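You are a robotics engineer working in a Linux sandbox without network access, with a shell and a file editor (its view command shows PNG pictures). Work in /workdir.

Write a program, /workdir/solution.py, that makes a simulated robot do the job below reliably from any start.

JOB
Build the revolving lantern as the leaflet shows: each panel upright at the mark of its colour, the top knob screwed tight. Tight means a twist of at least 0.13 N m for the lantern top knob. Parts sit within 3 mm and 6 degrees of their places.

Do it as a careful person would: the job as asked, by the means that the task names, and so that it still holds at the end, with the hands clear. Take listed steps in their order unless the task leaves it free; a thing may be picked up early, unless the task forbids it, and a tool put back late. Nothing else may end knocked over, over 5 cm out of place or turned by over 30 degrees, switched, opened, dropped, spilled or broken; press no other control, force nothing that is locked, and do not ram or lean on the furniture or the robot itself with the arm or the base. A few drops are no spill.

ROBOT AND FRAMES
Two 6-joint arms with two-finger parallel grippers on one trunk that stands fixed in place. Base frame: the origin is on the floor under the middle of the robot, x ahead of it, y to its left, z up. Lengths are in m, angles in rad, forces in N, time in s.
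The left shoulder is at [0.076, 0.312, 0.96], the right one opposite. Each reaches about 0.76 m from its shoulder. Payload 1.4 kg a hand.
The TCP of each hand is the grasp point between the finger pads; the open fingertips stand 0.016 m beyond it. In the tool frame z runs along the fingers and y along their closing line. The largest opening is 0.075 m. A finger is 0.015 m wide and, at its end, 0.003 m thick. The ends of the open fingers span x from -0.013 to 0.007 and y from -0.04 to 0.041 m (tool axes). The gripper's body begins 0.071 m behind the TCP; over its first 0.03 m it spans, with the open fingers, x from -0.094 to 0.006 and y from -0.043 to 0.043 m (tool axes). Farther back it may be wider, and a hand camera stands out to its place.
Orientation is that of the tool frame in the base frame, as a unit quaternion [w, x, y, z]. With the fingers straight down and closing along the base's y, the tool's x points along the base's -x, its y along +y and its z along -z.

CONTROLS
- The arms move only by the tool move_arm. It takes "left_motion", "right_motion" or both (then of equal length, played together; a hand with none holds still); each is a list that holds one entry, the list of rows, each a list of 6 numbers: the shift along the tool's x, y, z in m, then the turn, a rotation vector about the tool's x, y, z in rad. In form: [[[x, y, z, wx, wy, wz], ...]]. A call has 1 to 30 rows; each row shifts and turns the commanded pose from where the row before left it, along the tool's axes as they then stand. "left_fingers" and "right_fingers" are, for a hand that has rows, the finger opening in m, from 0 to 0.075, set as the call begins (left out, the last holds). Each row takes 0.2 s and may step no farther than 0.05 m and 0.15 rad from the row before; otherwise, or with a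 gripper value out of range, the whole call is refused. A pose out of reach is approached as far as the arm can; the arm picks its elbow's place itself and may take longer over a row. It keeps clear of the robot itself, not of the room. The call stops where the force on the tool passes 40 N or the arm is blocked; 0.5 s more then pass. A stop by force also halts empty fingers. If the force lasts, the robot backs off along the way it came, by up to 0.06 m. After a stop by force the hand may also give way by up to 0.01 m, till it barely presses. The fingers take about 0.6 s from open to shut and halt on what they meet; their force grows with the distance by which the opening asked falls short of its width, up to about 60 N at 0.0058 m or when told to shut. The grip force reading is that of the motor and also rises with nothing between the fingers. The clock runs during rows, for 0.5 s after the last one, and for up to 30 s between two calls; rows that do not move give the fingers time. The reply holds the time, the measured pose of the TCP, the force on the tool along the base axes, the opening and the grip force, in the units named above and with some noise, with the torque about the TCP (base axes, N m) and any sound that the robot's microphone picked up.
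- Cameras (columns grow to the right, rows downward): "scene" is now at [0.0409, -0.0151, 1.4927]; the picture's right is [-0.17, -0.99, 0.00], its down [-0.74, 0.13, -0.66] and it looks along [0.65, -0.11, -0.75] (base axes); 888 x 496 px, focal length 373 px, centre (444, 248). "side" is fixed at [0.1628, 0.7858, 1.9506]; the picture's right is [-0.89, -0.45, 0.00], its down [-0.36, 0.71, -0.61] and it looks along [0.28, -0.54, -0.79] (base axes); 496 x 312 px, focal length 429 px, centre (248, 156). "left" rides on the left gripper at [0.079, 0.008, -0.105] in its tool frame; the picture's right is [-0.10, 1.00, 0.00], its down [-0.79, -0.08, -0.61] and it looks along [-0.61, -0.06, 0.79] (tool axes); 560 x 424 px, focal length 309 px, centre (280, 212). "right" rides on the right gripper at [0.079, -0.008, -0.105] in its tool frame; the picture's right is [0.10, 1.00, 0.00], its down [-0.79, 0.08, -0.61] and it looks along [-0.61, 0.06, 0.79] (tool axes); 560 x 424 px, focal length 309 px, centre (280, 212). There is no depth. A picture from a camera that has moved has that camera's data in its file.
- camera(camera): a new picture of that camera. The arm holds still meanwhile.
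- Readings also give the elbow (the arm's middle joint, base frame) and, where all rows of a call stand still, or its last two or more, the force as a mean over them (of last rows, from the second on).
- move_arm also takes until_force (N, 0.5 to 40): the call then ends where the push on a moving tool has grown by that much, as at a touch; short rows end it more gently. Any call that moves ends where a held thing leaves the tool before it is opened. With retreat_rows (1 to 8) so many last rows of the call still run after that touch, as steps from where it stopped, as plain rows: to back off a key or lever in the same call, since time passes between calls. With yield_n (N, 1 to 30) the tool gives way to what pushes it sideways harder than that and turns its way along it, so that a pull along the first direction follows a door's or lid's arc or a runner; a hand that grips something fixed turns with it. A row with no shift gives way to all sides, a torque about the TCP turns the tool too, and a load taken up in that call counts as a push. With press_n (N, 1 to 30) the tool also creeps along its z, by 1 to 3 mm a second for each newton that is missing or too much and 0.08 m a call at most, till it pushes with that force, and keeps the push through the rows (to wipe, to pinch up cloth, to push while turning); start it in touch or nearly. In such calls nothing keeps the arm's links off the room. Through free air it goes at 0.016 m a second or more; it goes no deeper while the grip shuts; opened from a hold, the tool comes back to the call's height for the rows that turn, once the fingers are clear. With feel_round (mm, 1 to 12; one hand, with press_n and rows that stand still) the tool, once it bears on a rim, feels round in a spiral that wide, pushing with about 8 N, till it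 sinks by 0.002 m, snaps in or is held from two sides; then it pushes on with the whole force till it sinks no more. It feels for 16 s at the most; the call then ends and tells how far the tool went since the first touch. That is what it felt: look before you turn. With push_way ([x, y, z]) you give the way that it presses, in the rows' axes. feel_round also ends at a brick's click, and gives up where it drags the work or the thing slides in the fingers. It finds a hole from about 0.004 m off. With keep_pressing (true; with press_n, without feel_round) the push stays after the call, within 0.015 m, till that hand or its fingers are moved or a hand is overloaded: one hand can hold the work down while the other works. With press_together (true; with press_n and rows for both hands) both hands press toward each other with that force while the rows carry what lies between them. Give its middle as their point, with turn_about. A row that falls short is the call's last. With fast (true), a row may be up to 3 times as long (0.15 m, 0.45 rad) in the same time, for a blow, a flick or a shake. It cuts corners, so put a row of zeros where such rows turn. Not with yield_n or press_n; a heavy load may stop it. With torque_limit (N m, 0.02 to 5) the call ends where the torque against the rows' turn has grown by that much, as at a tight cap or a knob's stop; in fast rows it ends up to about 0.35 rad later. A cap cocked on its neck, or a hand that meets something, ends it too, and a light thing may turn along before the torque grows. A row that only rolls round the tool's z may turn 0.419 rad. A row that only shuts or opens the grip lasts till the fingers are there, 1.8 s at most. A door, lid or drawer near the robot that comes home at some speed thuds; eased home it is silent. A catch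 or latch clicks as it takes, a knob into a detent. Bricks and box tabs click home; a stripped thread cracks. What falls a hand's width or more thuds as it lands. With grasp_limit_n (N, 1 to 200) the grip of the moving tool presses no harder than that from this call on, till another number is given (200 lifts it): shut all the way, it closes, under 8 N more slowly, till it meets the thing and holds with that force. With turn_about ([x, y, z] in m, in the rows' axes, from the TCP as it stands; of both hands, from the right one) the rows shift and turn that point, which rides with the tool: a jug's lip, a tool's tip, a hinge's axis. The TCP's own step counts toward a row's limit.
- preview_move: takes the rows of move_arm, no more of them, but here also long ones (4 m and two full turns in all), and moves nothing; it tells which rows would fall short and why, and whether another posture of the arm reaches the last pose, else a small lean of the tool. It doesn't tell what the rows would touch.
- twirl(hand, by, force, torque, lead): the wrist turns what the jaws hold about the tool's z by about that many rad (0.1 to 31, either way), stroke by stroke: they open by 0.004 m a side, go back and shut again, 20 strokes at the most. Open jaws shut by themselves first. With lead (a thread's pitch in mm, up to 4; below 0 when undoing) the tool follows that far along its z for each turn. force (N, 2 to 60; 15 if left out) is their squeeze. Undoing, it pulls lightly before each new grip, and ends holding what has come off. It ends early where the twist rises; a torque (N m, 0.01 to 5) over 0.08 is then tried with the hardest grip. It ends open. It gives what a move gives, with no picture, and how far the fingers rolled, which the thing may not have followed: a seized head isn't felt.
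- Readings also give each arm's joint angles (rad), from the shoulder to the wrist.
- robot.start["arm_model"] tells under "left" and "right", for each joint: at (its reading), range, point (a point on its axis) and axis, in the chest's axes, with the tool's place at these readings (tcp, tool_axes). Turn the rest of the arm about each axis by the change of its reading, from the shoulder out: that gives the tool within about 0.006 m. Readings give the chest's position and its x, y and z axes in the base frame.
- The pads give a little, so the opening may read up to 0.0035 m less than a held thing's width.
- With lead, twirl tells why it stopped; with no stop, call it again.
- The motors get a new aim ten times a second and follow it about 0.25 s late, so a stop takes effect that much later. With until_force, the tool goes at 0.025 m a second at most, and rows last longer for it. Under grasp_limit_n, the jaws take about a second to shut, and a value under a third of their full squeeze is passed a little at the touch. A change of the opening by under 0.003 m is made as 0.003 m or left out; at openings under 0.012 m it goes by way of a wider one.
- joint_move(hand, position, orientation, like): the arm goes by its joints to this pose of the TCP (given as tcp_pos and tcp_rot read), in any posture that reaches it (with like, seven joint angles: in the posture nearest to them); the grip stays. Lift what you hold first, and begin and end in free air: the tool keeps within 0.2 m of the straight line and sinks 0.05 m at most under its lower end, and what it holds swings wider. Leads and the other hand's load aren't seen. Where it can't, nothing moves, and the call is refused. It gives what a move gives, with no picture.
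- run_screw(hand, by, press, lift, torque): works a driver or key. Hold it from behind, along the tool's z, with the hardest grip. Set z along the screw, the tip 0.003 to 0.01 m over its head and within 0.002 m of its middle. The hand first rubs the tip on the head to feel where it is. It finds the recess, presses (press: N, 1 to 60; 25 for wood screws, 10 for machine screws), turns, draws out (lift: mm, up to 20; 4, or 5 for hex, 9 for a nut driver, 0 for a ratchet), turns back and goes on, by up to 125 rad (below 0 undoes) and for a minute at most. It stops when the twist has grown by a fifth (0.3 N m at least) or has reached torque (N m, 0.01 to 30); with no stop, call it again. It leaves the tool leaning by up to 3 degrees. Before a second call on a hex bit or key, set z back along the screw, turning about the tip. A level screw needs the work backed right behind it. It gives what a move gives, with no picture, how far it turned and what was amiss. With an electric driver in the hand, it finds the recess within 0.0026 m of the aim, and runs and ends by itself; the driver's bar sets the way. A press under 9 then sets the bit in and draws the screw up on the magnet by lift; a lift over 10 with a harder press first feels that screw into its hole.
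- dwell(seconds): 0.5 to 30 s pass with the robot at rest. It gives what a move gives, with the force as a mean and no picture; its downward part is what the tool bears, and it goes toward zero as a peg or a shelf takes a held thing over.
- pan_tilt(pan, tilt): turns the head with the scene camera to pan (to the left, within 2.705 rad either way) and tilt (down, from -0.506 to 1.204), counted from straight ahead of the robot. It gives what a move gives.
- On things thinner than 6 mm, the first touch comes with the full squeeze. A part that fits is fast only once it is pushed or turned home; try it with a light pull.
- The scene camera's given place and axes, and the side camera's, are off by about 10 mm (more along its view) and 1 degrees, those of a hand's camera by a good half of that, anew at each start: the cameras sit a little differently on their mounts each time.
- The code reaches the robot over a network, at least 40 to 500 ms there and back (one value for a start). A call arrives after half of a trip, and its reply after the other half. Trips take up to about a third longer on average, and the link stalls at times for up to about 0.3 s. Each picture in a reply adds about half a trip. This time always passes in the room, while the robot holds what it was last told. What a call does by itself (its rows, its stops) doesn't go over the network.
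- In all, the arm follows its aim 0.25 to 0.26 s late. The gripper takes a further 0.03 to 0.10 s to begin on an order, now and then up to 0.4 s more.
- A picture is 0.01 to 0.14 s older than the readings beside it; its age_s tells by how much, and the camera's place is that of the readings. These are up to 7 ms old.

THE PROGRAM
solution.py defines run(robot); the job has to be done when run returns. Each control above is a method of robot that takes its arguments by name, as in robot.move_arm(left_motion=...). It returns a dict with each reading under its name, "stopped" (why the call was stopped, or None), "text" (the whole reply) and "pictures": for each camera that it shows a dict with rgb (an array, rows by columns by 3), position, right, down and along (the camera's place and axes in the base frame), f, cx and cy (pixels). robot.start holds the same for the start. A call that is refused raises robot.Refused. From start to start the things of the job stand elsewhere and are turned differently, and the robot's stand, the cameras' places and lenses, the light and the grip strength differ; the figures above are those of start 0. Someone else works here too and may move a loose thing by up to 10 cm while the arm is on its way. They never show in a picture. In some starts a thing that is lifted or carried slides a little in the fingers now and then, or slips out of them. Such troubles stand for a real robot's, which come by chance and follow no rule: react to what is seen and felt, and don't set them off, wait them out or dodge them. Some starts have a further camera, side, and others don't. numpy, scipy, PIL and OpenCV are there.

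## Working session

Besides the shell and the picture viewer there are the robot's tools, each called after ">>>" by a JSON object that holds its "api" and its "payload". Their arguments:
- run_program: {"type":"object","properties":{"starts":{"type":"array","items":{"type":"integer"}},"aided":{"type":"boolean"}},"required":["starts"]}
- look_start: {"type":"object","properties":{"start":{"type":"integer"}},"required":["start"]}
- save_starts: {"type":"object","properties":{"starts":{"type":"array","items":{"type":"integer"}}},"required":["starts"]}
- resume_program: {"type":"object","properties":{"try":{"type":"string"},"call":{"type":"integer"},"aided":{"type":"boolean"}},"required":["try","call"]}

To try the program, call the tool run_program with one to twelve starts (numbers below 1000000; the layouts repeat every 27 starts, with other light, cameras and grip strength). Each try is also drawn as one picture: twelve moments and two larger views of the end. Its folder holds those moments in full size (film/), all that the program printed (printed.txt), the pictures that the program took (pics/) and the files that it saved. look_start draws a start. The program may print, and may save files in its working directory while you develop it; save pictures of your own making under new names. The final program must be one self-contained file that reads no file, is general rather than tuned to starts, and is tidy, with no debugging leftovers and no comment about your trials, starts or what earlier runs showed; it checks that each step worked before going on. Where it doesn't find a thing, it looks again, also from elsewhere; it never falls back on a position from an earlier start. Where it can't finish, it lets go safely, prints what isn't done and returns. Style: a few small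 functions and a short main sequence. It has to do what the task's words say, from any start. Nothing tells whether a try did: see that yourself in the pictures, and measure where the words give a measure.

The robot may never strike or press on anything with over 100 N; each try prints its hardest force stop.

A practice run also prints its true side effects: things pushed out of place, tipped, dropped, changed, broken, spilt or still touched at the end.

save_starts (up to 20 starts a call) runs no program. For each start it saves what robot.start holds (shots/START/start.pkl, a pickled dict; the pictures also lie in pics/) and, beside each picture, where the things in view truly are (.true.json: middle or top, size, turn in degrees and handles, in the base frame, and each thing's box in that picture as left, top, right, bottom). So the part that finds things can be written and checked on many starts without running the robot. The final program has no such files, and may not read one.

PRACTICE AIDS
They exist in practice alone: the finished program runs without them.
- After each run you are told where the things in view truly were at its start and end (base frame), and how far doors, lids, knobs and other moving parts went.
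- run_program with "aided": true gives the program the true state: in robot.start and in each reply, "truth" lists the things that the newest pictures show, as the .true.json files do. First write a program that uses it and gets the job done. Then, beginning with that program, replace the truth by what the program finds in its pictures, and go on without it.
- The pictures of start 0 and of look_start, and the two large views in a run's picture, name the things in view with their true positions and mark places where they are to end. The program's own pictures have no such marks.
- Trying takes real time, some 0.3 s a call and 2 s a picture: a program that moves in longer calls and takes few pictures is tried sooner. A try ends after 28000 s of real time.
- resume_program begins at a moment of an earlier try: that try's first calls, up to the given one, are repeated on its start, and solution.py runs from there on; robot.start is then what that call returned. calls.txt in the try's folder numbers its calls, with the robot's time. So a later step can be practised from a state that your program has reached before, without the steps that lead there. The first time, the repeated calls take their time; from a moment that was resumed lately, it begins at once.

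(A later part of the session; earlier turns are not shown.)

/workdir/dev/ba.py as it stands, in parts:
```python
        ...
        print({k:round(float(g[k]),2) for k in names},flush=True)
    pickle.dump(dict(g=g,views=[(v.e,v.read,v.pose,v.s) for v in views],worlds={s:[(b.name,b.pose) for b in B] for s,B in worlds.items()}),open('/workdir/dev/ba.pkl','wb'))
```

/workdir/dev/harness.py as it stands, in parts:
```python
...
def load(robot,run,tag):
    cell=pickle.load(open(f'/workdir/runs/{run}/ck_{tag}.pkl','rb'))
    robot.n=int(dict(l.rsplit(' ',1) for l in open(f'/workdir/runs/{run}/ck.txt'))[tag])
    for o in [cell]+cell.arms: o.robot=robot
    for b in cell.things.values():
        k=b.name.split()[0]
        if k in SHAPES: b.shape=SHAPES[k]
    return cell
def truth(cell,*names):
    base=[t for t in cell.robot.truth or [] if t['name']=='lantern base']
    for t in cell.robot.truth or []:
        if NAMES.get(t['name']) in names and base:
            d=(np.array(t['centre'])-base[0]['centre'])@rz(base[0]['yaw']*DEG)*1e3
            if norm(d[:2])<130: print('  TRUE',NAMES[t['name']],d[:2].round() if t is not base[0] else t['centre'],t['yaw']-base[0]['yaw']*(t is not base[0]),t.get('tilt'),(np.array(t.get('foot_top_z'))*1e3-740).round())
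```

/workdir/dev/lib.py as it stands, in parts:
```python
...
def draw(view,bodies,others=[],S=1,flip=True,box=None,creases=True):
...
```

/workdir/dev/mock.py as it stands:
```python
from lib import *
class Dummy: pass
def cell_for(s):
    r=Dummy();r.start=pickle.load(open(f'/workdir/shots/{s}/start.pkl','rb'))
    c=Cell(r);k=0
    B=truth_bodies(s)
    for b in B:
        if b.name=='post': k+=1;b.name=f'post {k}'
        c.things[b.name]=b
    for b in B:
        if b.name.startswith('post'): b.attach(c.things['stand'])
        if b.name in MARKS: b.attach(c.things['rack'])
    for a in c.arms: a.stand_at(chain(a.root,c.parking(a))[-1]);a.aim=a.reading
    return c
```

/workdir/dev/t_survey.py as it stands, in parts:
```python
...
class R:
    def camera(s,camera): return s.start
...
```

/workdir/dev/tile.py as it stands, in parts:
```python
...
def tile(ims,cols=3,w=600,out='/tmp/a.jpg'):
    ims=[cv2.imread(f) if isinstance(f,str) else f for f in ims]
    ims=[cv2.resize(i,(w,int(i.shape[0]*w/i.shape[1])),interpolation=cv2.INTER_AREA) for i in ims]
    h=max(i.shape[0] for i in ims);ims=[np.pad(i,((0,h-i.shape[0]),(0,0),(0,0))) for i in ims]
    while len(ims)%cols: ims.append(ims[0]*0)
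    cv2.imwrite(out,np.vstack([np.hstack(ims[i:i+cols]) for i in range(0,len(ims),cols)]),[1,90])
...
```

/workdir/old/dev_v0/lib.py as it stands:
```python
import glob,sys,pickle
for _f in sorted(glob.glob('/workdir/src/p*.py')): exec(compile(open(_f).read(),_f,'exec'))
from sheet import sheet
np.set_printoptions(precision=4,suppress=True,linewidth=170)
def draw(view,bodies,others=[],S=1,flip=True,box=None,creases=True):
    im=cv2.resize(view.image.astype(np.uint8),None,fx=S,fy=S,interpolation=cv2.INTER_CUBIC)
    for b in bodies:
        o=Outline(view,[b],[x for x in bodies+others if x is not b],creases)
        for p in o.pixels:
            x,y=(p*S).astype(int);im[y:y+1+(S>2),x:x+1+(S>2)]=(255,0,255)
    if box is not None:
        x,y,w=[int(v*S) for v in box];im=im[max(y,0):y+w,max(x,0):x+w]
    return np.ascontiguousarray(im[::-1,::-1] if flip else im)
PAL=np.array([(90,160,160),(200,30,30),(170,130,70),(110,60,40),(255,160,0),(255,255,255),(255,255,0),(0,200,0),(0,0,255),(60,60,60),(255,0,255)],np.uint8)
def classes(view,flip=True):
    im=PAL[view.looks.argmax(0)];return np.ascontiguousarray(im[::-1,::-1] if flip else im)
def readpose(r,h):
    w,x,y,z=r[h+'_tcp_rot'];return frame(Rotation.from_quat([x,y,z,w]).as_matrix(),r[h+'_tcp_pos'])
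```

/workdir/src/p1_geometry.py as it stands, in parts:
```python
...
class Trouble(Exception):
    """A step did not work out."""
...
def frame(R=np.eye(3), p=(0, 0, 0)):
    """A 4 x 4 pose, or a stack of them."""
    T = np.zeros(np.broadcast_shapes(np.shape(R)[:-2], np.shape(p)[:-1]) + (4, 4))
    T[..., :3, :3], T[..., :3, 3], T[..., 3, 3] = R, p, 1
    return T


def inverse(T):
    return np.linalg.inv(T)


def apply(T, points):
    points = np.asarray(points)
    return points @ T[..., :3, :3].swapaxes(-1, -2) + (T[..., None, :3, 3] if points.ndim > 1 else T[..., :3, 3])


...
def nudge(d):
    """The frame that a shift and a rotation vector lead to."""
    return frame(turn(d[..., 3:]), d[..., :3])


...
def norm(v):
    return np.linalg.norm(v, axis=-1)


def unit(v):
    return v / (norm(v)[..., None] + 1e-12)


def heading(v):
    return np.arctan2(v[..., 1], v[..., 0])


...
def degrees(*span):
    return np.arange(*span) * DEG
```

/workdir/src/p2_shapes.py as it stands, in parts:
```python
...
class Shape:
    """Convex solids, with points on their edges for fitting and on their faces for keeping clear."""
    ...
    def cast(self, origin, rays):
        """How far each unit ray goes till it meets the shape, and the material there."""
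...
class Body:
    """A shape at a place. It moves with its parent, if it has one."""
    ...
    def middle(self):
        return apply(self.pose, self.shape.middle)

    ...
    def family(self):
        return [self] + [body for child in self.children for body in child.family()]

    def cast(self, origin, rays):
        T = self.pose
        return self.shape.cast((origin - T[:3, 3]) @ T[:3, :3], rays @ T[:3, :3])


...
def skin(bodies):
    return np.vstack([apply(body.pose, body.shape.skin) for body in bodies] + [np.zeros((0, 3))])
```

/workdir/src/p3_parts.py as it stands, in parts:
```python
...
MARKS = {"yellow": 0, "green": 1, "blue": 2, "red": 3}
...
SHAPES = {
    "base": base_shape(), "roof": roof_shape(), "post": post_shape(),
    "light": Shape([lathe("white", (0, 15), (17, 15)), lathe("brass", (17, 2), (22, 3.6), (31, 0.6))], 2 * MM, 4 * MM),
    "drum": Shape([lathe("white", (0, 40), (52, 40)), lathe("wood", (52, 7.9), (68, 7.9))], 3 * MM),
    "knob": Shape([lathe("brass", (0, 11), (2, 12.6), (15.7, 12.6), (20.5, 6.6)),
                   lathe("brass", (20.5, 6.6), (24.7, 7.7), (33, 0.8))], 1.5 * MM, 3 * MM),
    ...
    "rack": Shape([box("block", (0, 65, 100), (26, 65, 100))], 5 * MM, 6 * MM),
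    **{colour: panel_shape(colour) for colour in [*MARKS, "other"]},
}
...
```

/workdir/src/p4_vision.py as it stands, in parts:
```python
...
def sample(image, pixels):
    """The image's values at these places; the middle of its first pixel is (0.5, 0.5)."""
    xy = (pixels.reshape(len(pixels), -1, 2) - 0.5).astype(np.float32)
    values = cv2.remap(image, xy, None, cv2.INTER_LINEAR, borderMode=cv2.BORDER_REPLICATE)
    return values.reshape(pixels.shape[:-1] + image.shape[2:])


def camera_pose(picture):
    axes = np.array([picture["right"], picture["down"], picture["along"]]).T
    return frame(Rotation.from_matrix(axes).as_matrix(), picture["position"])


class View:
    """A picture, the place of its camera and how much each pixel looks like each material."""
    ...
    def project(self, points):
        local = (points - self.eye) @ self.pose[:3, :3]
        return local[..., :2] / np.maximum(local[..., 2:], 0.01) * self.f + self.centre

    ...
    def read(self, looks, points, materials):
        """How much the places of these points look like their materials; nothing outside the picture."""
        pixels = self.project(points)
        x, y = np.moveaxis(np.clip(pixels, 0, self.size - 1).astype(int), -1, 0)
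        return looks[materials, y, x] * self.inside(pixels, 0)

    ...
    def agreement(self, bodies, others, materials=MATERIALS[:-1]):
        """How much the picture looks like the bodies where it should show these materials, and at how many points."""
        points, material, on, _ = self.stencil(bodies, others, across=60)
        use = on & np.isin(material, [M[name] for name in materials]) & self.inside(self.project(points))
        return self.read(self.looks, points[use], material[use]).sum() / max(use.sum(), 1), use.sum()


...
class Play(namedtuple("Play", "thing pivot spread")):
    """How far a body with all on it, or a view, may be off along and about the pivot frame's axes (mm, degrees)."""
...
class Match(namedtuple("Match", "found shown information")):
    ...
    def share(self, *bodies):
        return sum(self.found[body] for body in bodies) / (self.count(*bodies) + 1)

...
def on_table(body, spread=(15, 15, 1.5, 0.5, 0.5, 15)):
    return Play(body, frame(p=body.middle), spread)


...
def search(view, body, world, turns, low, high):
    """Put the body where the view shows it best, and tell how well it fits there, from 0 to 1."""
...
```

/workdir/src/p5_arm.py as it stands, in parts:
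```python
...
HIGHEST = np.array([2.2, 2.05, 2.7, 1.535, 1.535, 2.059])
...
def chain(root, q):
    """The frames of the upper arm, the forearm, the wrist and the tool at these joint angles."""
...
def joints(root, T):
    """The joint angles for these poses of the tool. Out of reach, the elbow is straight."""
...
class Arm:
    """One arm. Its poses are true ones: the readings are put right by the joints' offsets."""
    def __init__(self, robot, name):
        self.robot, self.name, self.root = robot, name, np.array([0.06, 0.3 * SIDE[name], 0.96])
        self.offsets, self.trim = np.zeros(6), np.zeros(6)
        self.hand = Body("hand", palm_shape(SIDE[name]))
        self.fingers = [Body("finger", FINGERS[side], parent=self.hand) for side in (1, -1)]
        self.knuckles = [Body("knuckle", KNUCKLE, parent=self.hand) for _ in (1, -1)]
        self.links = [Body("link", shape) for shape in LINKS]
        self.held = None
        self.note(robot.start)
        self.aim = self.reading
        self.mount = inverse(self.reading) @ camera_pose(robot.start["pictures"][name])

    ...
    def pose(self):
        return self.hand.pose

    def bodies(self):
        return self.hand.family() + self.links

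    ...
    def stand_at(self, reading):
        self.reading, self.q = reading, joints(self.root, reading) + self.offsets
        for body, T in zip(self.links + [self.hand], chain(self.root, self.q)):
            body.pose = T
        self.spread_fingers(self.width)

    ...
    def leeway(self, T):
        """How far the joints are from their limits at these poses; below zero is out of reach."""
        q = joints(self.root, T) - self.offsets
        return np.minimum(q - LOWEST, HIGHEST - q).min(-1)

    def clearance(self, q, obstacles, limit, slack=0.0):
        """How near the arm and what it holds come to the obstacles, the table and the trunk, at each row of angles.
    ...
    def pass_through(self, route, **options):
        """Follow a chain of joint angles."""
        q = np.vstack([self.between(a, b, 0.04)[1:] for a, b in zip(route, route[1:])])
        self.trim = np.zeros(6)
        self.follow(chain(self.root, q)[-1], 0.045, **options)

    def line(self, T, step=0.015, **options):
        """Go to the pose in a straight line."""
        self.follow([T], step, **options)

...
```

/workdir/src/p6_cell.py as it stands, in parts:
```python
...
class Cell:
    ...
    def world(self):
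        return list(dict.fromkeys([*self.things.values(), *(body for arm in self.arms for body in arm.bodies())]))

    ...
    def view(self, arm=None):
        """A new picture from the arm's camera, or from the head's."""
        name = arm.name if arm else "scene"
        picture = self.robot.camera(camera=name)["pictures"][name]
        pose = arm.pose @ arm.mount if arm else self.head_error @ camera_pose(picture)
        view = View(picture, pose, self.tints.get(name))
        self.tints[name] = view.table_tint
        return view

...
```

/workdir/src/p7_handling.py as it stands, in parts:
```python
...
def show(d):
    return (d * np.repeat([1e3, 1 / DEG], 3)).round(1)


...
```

```bash
cd /workdir; cat > /tmp/t8.py <<'E'
import sys;sys.path.insert(0,'/workdir/dev')
from mock import *
ims=[]
for s in range(27):
    st=pickle.load(open(f'/workdir/shots/{s}/start.pkl','rb'));p=st['pictures']['scene']
    v=View(p,camera_pose(p))
    g=np.mgrid[1.1:0.15:-0.004,0.7:-0.7:-0.004];pts=np.dstack([g[0],g[1],0*g[0]+TABLE])
    im=sample(v.image,v.project(pts)).astype(np.uint8)[...,::-1].copy()
    for x in (.7,.8,.9): cv2.line(im,(0,int((1.1-x)/.004)),(349,int((1.1-x)/.004)),(0,255,255),1)
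    cv2.putText(im,str(s),(5,20),0,0.7,(0,0,255),2);ims.append(im)
from tile import tile
tile(ims,6,320)
E
python3 /tmp/t8.py
```

```text
(no output)
```

View /tmp/a.jpg

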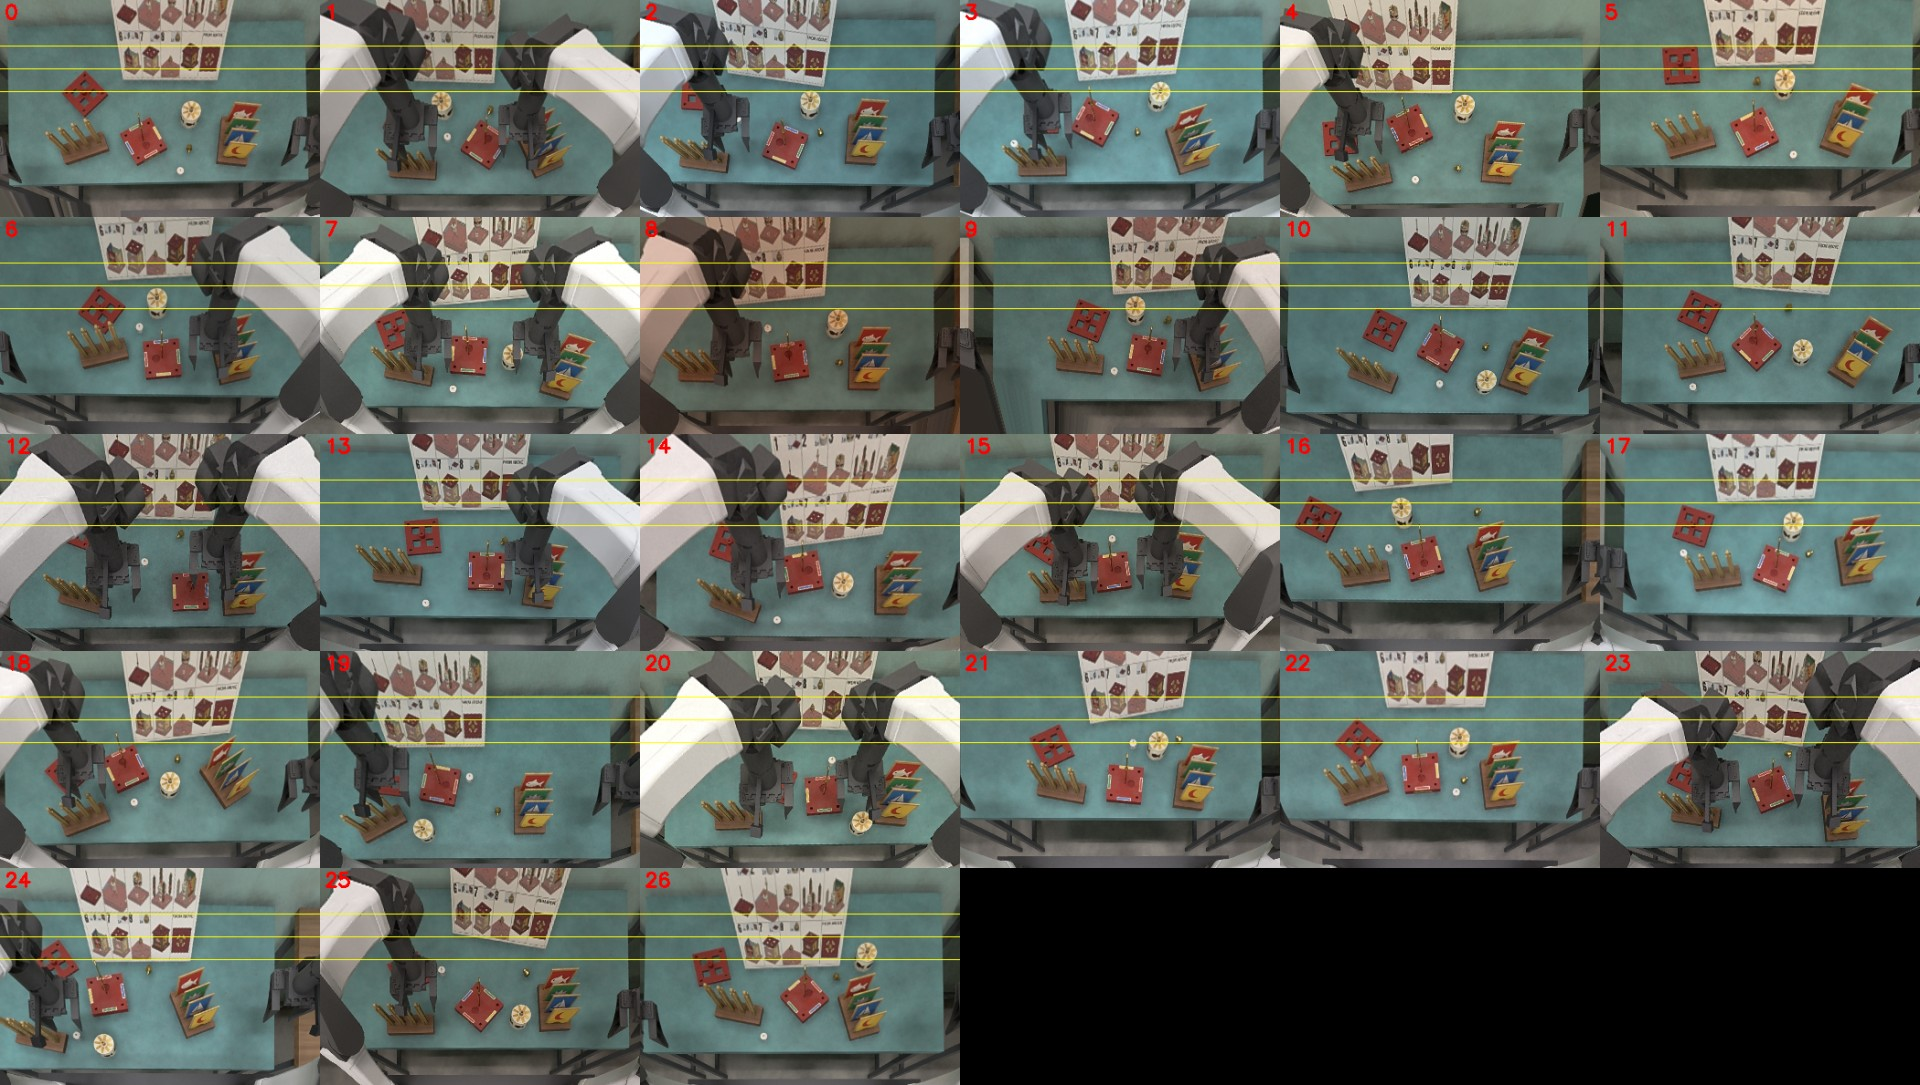

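```bash
cd /workdir; cat > /tmp/t8.py <<'E'
import sys;sys.path.insert(0,'/workdir/dev')
from mock import *
for s in (0,5,10,11,22,26):
    st=pickle.load(open(f'/workdir/shots/{s}/start.pkl','rb'));p=st['pictures']['scene']
    v=View(p,camera_pose(p))
    m=(v.looks[M['white']]>0.5).astype(np.uint8)
    m=cv2.morphologyEx(m,cv2.MORPH_OPEN,np.ones((2,2)));m=cv2.morphologyEx(m,cv2.MORPH_CLOSE,np.ones((5,5)))
    n,lab,stats,cen=cv2.connectedComponentsWithStats(m)
    seed=v.project(np.array([.9,0.05,.8]));k=max(range(1,n),key=lambda i:stats[i,4]*(norm(cen[i]-seed)<110))
    h=cv2.convexHull(np.argwhere(lab==k)[:,::-1].astype(np.float32));q=cv2.approxPolyDP(h,12,True)[:,0]+0.5
    if len(q)!=4: print(s,q);continue
    q=q[np.argsort(q[:,1])];q=np.vstack([q[:2][np.argsort(q[:2,0])],q[2:][np.argsort(q[2:,0])]])
    def f(x):
        P=np.array([[x[4]*np.sin(x[5]),x[3]/2,x[4]*np.cos(x[5])],[x[4]*np.sin(x[5]),-x[3]/2,x[4]*np.cos(x[5])],[0,x[3]/2,0],[0,-x[3]/2,0]])
        return (v.project(P@rz(x[2]).T+[x[0],x[1],TABLE])-q).ravel()
    r=least_squares(f,[.8,0,0,.38,.26,.3]);print(s,r.x,r.x[5]/DEG,np.abs(r.fun).max())
E
python3 /tmp/t8.py
```

```text
0 [[482.5 229.5]
 [334.5 245.5]
 [312.5 139.5]
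 [327.5  60.5]
 [476.5  72.5]]
5 [[887.5 373.5]
 [ 29.5 216.5]
 [  0.5 164.5]
 [  0.5   0.5]
 [887.5   0.5]]
10 [[542.5  21.5]
 [520.5 198.5]
 [371.5 208.5]
 [354.5  92.5]
 [371.5  16.5]
 [413.5   0.5]]
11 [[517.5   0.5]
 [497.5 156.5]
 [333.5 167.5]
 [302.5  45.5]
 [327.5   0.5]]
22 [ 0.6409 -0.0785 -0.1399  0.0604  0.1683 -0.3094] -17.72951224710125 0.7013908300595517
26 [[553.5  57.5]
 [499.5 228.5]
 [362.5 231.5]
 [341.5 118.5]
 [396.5  47.5]]
```

```bash
cd /workdir; cat > /tmp/t8.py <<'E'
import sys;sys.path.insert(0,'/workdir/dev')
from mock import *
st=pickle.load(open(f'/workdir/shots/0/start.pkl','rb'));p=st['pictures']['scene']
v=View(p,camera_pose(p))
q=np.array([(313,127),(477,118),(333,245.5),(482,230.5)])
def f(x):
    P=np.array([[x[4]*np.sin(x[5]),x[3]/2,x[4]*np.cos(x[5])],[x[4]*np.sin(x[5]),-x[3]/2,x[4]*np.cos(x[5])],[0,x[3]/2,0],[0,-x[3]/2,0]])
    return (v.project(P@rz(x[2]).T+[x[0],x[1],TABLE])-q).ravel()
r=least_squares(f,[.8,0,0,.38,.26,.3]);print(r.x,r.x[5]/DEG,np.abs(r.fun).max())
w,L,a=r.x[3]*500,r.x[4]*1e3,r.x[5]
sh=Shape([("white",np.array([(h*np.sin(a)+d,y,h*np.cos(a)) for h in (0,L) for d in (0,3) for y in (-w,w)])*MM)],10*MM,10*MM)
from tile import tile
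ims=[]
for d in sorted(glob.glob('/workdir/runs/007_start*')):
    s=int(d.split('start')[1]);c=cell_for(s);p=pickle.load(open(d+'/parked.pkl','rb'))
    if 'pictures' in p: p=p['pictures']['scene']
    v=View(p,camera_pose(p));b=Body('leaflet',sh);t=time.time()
    ql=search(v,b,c.world(),rz(degrees(-20,21,10)),[.6,-.4],[1,.4]);print(s,round(ql,2),b.pose[:3,3],heading(b.pose[:3,0])/DEG,time.time()-t)
    ims.append(draw(v,[b],flip=False)[:300,200:650,::-1])
tile(ims,4,450)
E
python3 /tmp/t8.py
```

```text
[ 0.7475 -0.038  -0.0419  0.4104  0.3024  0.5469] 31.335229774973502 1.1243838488560982
1 0.66 [0.7328 0.1458 0.7387] 1.745745066479492 0.35434579849243164
12 0.62 [ 0.7274 -0.0264  0.7402] -1.7166906535453694 0.4385693073272705
13 0.65 [0.7701 0.0311 0.7393] -0.1405110527724822 0.356884241104126
15 0.62 [0.7613 0.0437 0.7326] -1.7594275131836954 0.31885766983032227
2 0.61 [0.7399 0.1041 0.7448] -3.8929993577247095 0.32829737663269043
20 0.6 [ 0.7626 -0.0572  0.7397] -1.516775473559929 0.322953462600708
21 0.64 [ 0.8179 -0.0692  0.7322] 7.477512969632078 0.3038649559020996
23 0.64 [0.7169 0.0188 0.7419] -9.2201324296496 0.426746129989624
24 0.57 [0.6955 0.0696 0.7449] 1.0125095149968273 0.4300112724304199
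4 0.62 [0.6842 0.1526 0.7375] 3.5785846823793803 0.45927953720092773
5 0.56 [ 0.815  -0.0073  0.7397] 1.1836712808636076 0.34572267532348633
7 0.66 [0.731  0.0057 0.7374] 4.720012323705588 0.4667496681213379
```

View /tmp/a.jpg

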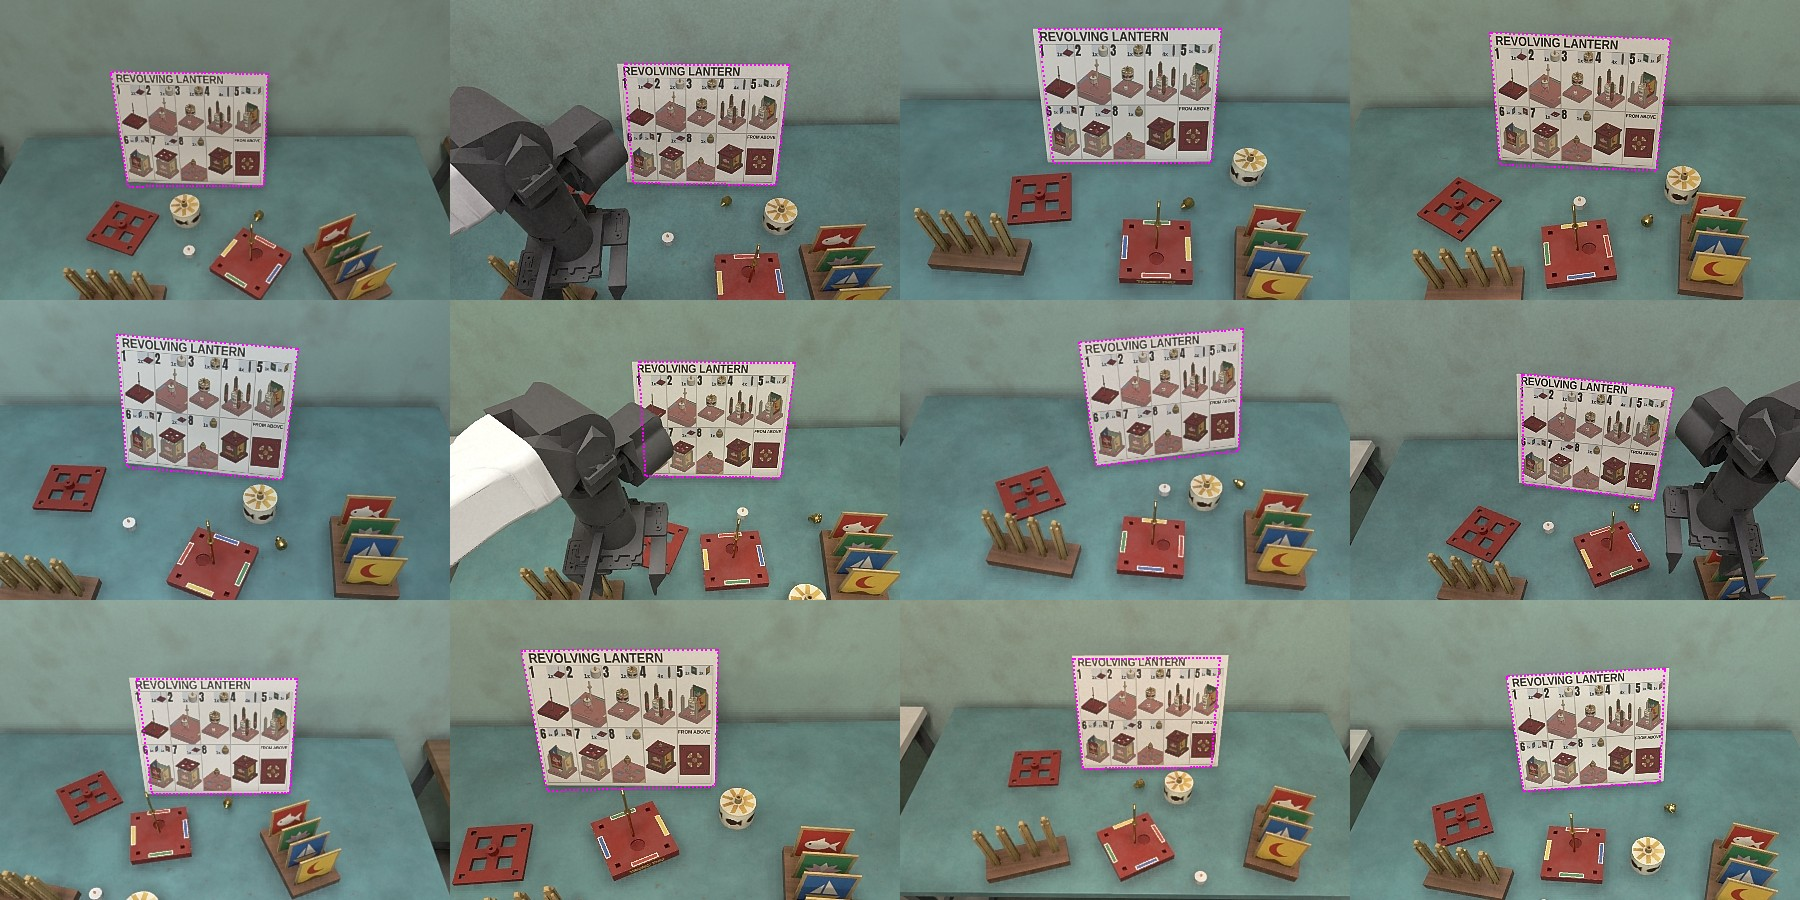

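```bash
cd /workdir; cp -r src old/src_a; python3 - <<'E'
s=open('src/p3_parts.py').read()
s=s.replace('''    **{colour: panel_shape''','''    "leaflet": Shape([("white", np.vstack([box("white", (0, 1.5, 210))[1], box("white", (260, 1.5, 210), at=(158, 0))[1]]))],
                     10 * MM, 10 * MM),
    **{colour: panel_shape''')
open('src/p3_parts.py','w').write(s)
E
cat > src/p6_cell.py <<'E'
# ---------------------------------------------------------------- the workplace

STANDING, LYING = np.eye(3)[None], rz(degrees(0, 360, 30)) @ ry(-np.pi / 2)
TURNS = {"base": rz(degrees(0, 90, 10)), "stand": rz(degrees(0, 180, 10)), "rack": rz(degrees(0, 180, 10)),
         "leaflet": rz(degrees(-20, 21, 10)), "roof": rz(degrees(0, 90, 10)), "drum": STANDING, "light": STANDING,
         "knob": np.vstack([LYING, STANDING])}
HOLDERS = ("base", "stand", "rack")
TABLE_TOP = np.array([[0.2, -0.62], [0.98, 0.62]])
WIDE = (40, 20, 10, 5, 2.5, 2)
LOOSE = {"post": (0.2, 0.2, 0.2, 0.7, 0.7, 0.7), "panel": (0.5, 0.5, 0.2, 2, 0.2, 0.5)}


def kind(part):
    return "panel" if part.name in MARKS else part.name.split()[0]


def rattle(block):
    """The plays of the parts that stand loosely in a block."""
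    return [Play(part, part.pose, LOOSE[kind(part)]) for part in block.children if block.name != "base"]


def unhidden(eyes, points, hiders):
    """Per eye, which share of the points it sees past the hiders."""
    return np.array([(cast(hiders, eye, unit(points - eye))[0] > norm(points - eye)).mean() for eye in eyes])


class Cell:
    """The robot and what it knows of the things on the table."""

    def __init__(self, robot):
        self.robot, self.arms = robot, [Arm(robot, name) for name in SIDE]
        self.things, self.tints, self.head_error = {}, {}, np.eye(4)
        self.random, self.table_edge = np.random.default_rng(0), TABLE_TOP[0, 0]

    def world(self):
        return list(dict.fromkeys([*self.things.values(), *(body for arm in self.arms for body in arm.bodies())]))

    def loose(self):
        """The things that rest on the table itself."""
        return [body for body in self.things.values() if not body.parent and body.name != "leaflet"]

    def apart_from(self, body):
        return [other for other in self.things.values() if other not in body.family()]

    def obstacles(self, arm, *more):
        """All that the arm has to keep clear of."""
        own = arm.bodies()
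        return cKDTree(np.vstack([skin([body for body in self.world() if body not in own]), *more]))

    def view(self, arm=None):
        """A new picture from the arm's camera, or from the head's."""
        name = arm.name if arm else "scene"
        picture = self.robot.camera(camera=name)["pictures"][name]
        pose = arm.pose @ arm.mount if arm else self.head_error @ camera_pose(picture)
        view = View(picture, pose, self.tints.get(name))
        self.tints[name] = view.table_tint
        return view

    def travel(self, arm, goal, margin=0.015, **options):
        route = arm.route(goal, self.obstacles(arm), margin)
        if route is None:
            raise Trouble(f"the {arm.name} arm finds no free way")
        arm.pass_through(route, **options)

    def make_room(self, arm=None):
        """Park the arms, but for this one."""
        for other in self.arms:
            if other is not arm and np.abs(other.q - other.parking).max() > 0.15:
                self.travel(other, chain(other.root, other.parking)[-1], 0.025)

    def debug(self, view, label):
        pass

    def vantages(self, arm, point, near, far, margin, *more):
        """Poses of the tool, clear of things, from which its camera sees the point."""
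        uniform, count = self.random.uniform, 4000
        ways = unit(self.random.normal(size=(count, 3)) * [1, 1, 0] + UP * uniform(0.3, 2, (count, 1)))
        R = rz(heading(ways)) @ ry(np.pi + np.arccos(ways[:, 2])) @ rz(uniform(-np.pi, np.pi, count)) @ ry(0.39)
        T = frame(R, point + ways * uniform(near, far, (count, 1)) - R @ arm.mount[:3, 3])
        T = T[(arm.leeway(T) > 0.1) & (norm(T[:, :2, 3] - arm.root[:2]) > 0.2) & (T[:, 0, 3] > 0.18)][:150]
        return T[arm.clearance(joints(arm.root, T), self.obstacles(arm, *more), margin) >= margin] if len(T) else T

    def refit(self, view, body, spread=(15, 15, 1.5, 0.5, 0.5, 15), reaches=WIDE[1:]):
        """Fit a thing on the table to the view. The match, or None if it is not about where it was."""
        before = [(part, part.local) for part in body.family()]
        match = fit([view], [on_table(body, spread)], self.world(), reaches)
        if rattle(body):
            match = fit([view], [on_table(body, (3, 3, 1.5, 0.5, 0.5, 3)), *rattle(body)], self.world(), (12, 6, 3, 2))
        self.share = match.share(*body.family())
        if match.share(*body.family()) > 0.5 and match.count(*body.family()) > 12:
            return match
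        for part, local in before:
            part.local = local
        return None

    def search(self, view, body, reach):
        """Put a thing where the view shows it best, within this reach of where it was. True if it fits there."""
        before = body.pose
        turns = np.vstack([TURNS.get(body.name, LYING), LYING[:12 * (body.name in ("light", "drum"))]])
        if body.name in HOLDERS:
            turns = rz(heading(before[:3, 0]) + degrees(-40, 41, 10))
        corners = np.clip(body.middle[:2] + [[-reach], [reach]], *TABLE_TOP)
        if search(view, body, self.world(), turns, *corners) < 0.3:
            body.pose = before
        return body.pose is not before


# ---------------------------------------------------------------- finding things

def tell_panels(cell, view, rack):
    scores = []
    for panel in rack.children:
        others = [body for body in cell.world() + rack.family() if body is not panel]
        scores.append({colour: view.agreement([Body(colour, SHAPES[colour], panel.pose)], others, [colour])[0]
                       for colour in MARKS})
    order = max(itertools.permutations(MARKS), key=lambda order: sum(s[c] for s, c in zip(scores, order)))
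    for panel, colour in zip(rack.children, order):
        panel.name, panel.shape = colour, SHAPES[colour]


def tell_marks(cell, view, base):
    """Turn the base's model by quarters till its marks have the colours that the picture shows."""
    others = [body for body in cell.world() if body is not base]
    base.pose = max(base.pose @ frame(rz(degrees(0, 360, 90))), key=lambda T: view.agreement(
        [Body("base", base.shape, T)], others, ["yellow", "green", "blue"])[0])


def discover(cell, view):
    """Find what is not yet known of the kit, anywhere on the table; a block is found with the parts in it."""
    for name in [name for name in TURNS if name not in cell.things]:
        body = Body(name, SHAPES[name])
        for k in range(4):
            if name == "stand":
                Body(f"post {k + 1}", SHAPES["post"], frame(p=((k - 1.5) * 48 * MM, 0, 10 * MM)), body)
            if name == "rack":
                Body("panel", SHAPES["other"], frame(p=(0, (k - 1.5) * 50 * MM, 6 * MM)), body)
        if search(view, body, cell.world() + body.children, TURNS[name], *TABLE_TOP) > 0.3:
            if name == "rack":
                tell_panels(cell, view, body)
            if name == "base":
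                tell_marks(cell, view, body)
            cell.things.update({part.name: part for part in body.family()})


def find_table_edge(view):
    """How far ahead the table begins."""
    x, y = np.mgrid[0.1:0.5:0.002, -0.4:0.4:0.01]
    table = view.read(view.looks, np.dstack([x, y, 0 * x + TABLE]), M["table"]) > 0.5
    table = cv2.morphologyEx(table.astype(np.uint8), cv2.MORPH_OPEN, np.ones((7, 1)))
    return np.median(x[table.argmax(0), 0]) + 0.012


def inspect(cell, body):
    """Look at a thing from close by with a free hand, and from other sides if need be. True if it is found."""
    arms = sorted((arm for arm in cell.arms if not arm.held), key=lambda arm: norm(arm.root - body.middle))
    for attempt, arm in enumerate([arms[0], arms[0], arms[-1]]):
        cell.make_room(arm)
        poses = cell.vantages(arm, body.middle, 0.22 + 0.04 * attempt, 0.36 + 0.06 * attempt, 0.04)
        if not len(poses):
            continue
        eyes = (poses @ arm.mount)[:, :3, 3]
        cost = np.abs(unit(eyes - body.middle)[:, 2] - 0.8) + norm(eyes - body.middle)
        cost += (-0.1 if attempt else 0.1) * norm(joints(arm.root, poses) - arm.q)
        cost -= 3 * unhidden(eyes, apply(body.pose, body.shape.corners[::3]), cell.apart_from(body))
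        cell.travel(arm, poses[cost.argmin()], 0.03, fingers=0.075, rest=1)
        view, before = cell.view(arm), body.pose
        found = cell.search(view, body, 0.12) and cell.refit(view, body) or cell.refit(view, body)
        print(" inspect", body.name, arm.name, bool(found), round(cell.share, 2), show(gap(before, body.pose)))
        cell.debug(view, f"inspect {body.name}")
        if found:
            return True
        body.pose = before
    return False


def find_again(cell, body):
    """Find a thing that may have moved: round where it was, else anywhere on the table."""
    if not inspect(cell, body):
        cell.make_room()
        if not (cell.search(cell.view(), body, 1.5) and inspect(cell, body)):
            raise Trouble(f"the {body.name} is nowhere to be seen")


def look_over(cell):
    """See from the head whether all is where it was, and have a close look at what is not."""
    cell.make_room()
    view, moved = cell.view(), []
    for body in cell.loose():
        before = body.pose
        match = fit([view], [on_table(body, (3, 3, 1, 0.3, 0.3, 2))], cell.world(), (5, 3, 2))
        shift, body.pose = norm(body.pose[:3, 3] - before[:3, 3]), before
        if match.count(*body.family()) > 4 and (match.share(*body.family()) < 0.3 or shift > 0.015):
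            moved.append(body)
        print(f" [{body.name} {match.share(*body.family()):.2f}/{match.count(*body.family()):.0f} {shift * 1e3:.0f}]", end="")
    print()
    cell.debug(view, "look over")
    for body in moved:
        find_again(cell, body)


# ---------------------------------------------------------------- getting ready

def solve_calibration(cell, shots, mounts):
    """The base's pose, and per arm the joints' offsets and the camera's shift, that make all pictures agree."""
    hands, angles, seen, weights = map(np.array, zip(*shots))
    roots, guess = np.array([arm.root for arm in cell.arms]), cell.things["base"].pose

    def unpack(x):
        base = frame(rz(heading(guess[:3, 0]) + x[-1]), [*guess[:2, 3] + x[-3:-1], TABLE])
        return base, *x[:-3].reshape(2, 2, 6)

    def misses(x):
        base, offsets, shifts = unpack(x)
        placed = np.array([mount for mount, _ in mounts]) @ nudge(shifts)
        cameras = chain(roots[hands], angles + offsets[hands])[-1] @ placed[hands]
        return np.concatenate([np.ravel(offsets / [0.01, 0.02, 0.02, 0.03, 0.02, 0.07]),
                               *(weight @ shift for (_, weight), shift in zip(mounts, shifts)),
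                               np.einsum("nij,nj->ni", weights, gap(cameras @ seen, base)).ravel()])

    result = least_squares(misses, np.zeros(27), loss="soft_l1", f_scale=2, x_scale=0.01)
    return np.abs(result.fun).max(), *unpack(result.x)


def whitener(information, floor):
    """The matrix that turns a miss into standard deviations; floor (mm, degrees) is what a fit can't do better than."""
    covariance = 0.25 * np.linalg.inv(information + np.eye(6)) + np.diag(np.repeat(np.multiply(floor, [MM, DEG]), 3) ** 2)
    return np.linalg.cholesky(np.linalg.inv(covariance)).T


def find_mount(arm, view):
    """Where the camera truly sits on the hand, by the fingers in its picture, and how well that is known."""
    play = Play(view, view.pose, (4, 4, 9, 0.4, 0.4, 0.4))
    match = fit([view], [play], arm.bodies(), (30, 15, 8, 4, 2.5), fixed=arm.fingers)
    prior = np.diag((play.spread * np.repeat([MM, DEG], 3)) ** -2)
    return inverse(arm.pose) @ view.pose, whitener(match.information + prior / 4, (0.3, 0.02))


def varied(arm, poses, count):
    """So many of the poses, as unlike each other as can be, in an order that keeps the way short."""
    q = joints(arm.root, poses) * [2, 2, 2, 1, 1, 0.6]
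    chosen, tour = [np.argmin(norm(joints(arm.root, poses) - arm.q))], []
    while len(chosen) < count:
        chosen.append(np.argmax(norm(q[:, None] - q[chosen]).min(1)))
    while chosen:
        tour.append(chosen.pop(np.argmin(norm(q[chosen] - q[tour[-1]])) if tour else 0))
    return poses[tour]


def calibrate(cell):
    """Look at the base from several sides with each hand, to learn how the readings differ from the truth."""
    base, shots = cell.things["base"], []
    mounts = [(arm.mount, np.eye(6) * 100) for arm in cell.arms]
    for k, arm in enumerate(cell.arms):
        cell.make_room(arm)
        for n, pose in enumerate(varied(arm, cell.vantages(arm, base.pose[:3, 3] + 0.04 * UP, 0.26, 0.44, 0.055), 5)):
            cell.travel(arm, pose, 0.045, fingers=0.075, rest=1)
            view, before = cell.view(arm), base.middle
            if n == 0:
                mounts[k] = find_mount(arm, view)
                arm.mount = mounts[k][0]
            match = cell.refit(view, base, (25, 25, 25, 4, 4, 5), WIDE)
            cell.debug(view, "calibrate")
            if not match or norm(base.middle - before) > 0.045:
                raise Trouble("the base is not to be seen where it was")
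            to_middle = np.kron(np.eye(2), base.pose[:3, :3])
            to_middle[:3, 3:] = np.cross(base.pose[:3, :3].T, base.middle - base.pose[:3, 3]).T
            weight = whitener(to_middle.T @ match.information @ to_middle, (1, 0.15))
            shots.append((k, arm.q - arm.offsets, inverse(view.pose) @ base.pose, weight))
            worst, pose, offsets, shifts = solve_calibration(cell, shots, mounts)
            if worst > 7:
                raise Trouble("the pictures of the base contradict each other")
            base.pose = pose
            for one, offset, shift, (mount, _) in zip(cell.arms, offsets, shifts, mounts):
                one.offsets, one.mount = offset, mount @ nudge(shift)
                one.stand_at(one.reading)
    print("calibration", worst.round(1), [(arm.offsets / DEG).round(1) for arm in cell.arms], base.pose[:3, 3], heading(base.pose[:3, 0]) / DEG)


def calibrate_head(cell, bodies):
    """Learn how the head's camera truly sits, by bodies whose places are known."""
    cell.make_room()
    view = cell.view()
    before = view.pose
    for _ in range(2):
        fit([view], [Play(view, view.pose, (10, 10, 15, 1, 1, 1))], cell.world(), WIDE[1:], fixed=bodies)
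    cell.head_error = view.pose @ inverse(before) @ cell.head_error
    print("head", show(gap(before, view.pose)))
    return view


def raise_arms(cell):
    """Swing the arms up and aside, and turn the head to the table."""
    for arm in cell.arms:
        raised = np.minimum(arm.q + [0, -0.2, 0, 0.05, 0, 0], HIGHEST - 0.06)
        arm.pass_through([arm.q, raised, arm.parking])
    cell.robot.pan_tilt(pan=0, tilt=1.0)


def survey(cell):
    """Find the kit, and calibrate the arms and the cameras by it."""
    cell.make_room()
    cell.things = {}
    discover(cell, cell.view())
    if "base" not in cell.things:
        raise Trouble("the base is nowhere to be seen")
    calibrate(cell)
    view = calibrate_head(cell, [cell.things["base"]])
    cell.things = {"base": cell.things["base"]}
    discover(cell, view)
    cell.debug(view, "survey")
    for body in cell.loose()[1:]:
        find_again(cell, body)
    missing = [name for name in TURNS if name not in cell.things]
    if missing:
        raise Trouble(f"not to be seen: {missing}")
    cell.table_edge = find_table_edge(calibrate_head(cell, [body for body in cell.things.values() if body.name != "leaflet"]))
E
python3 - <<'E'
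s=open('/workdir/src/p5_arm.py').read()
s=s.replace('''        self.offsets, self.trim = np.zeros(6), np.zeros(6)
''','''        self.offsets, self.trim = np.zeros(6), np.zeros(6)
        self.parking = np.array([SIDE[name], -0.15, 1.75, 1.42, 0, 0])
''')
open('/workdir/src/p5_arm.py','w').write(s)
s=open('/workdir/dev/mock.py').read()
s=s.replace('c.parking(a)','a.parking')
open('/workdir/dev/mock.py','w').write(s)
E
```

```text
(no output)
```

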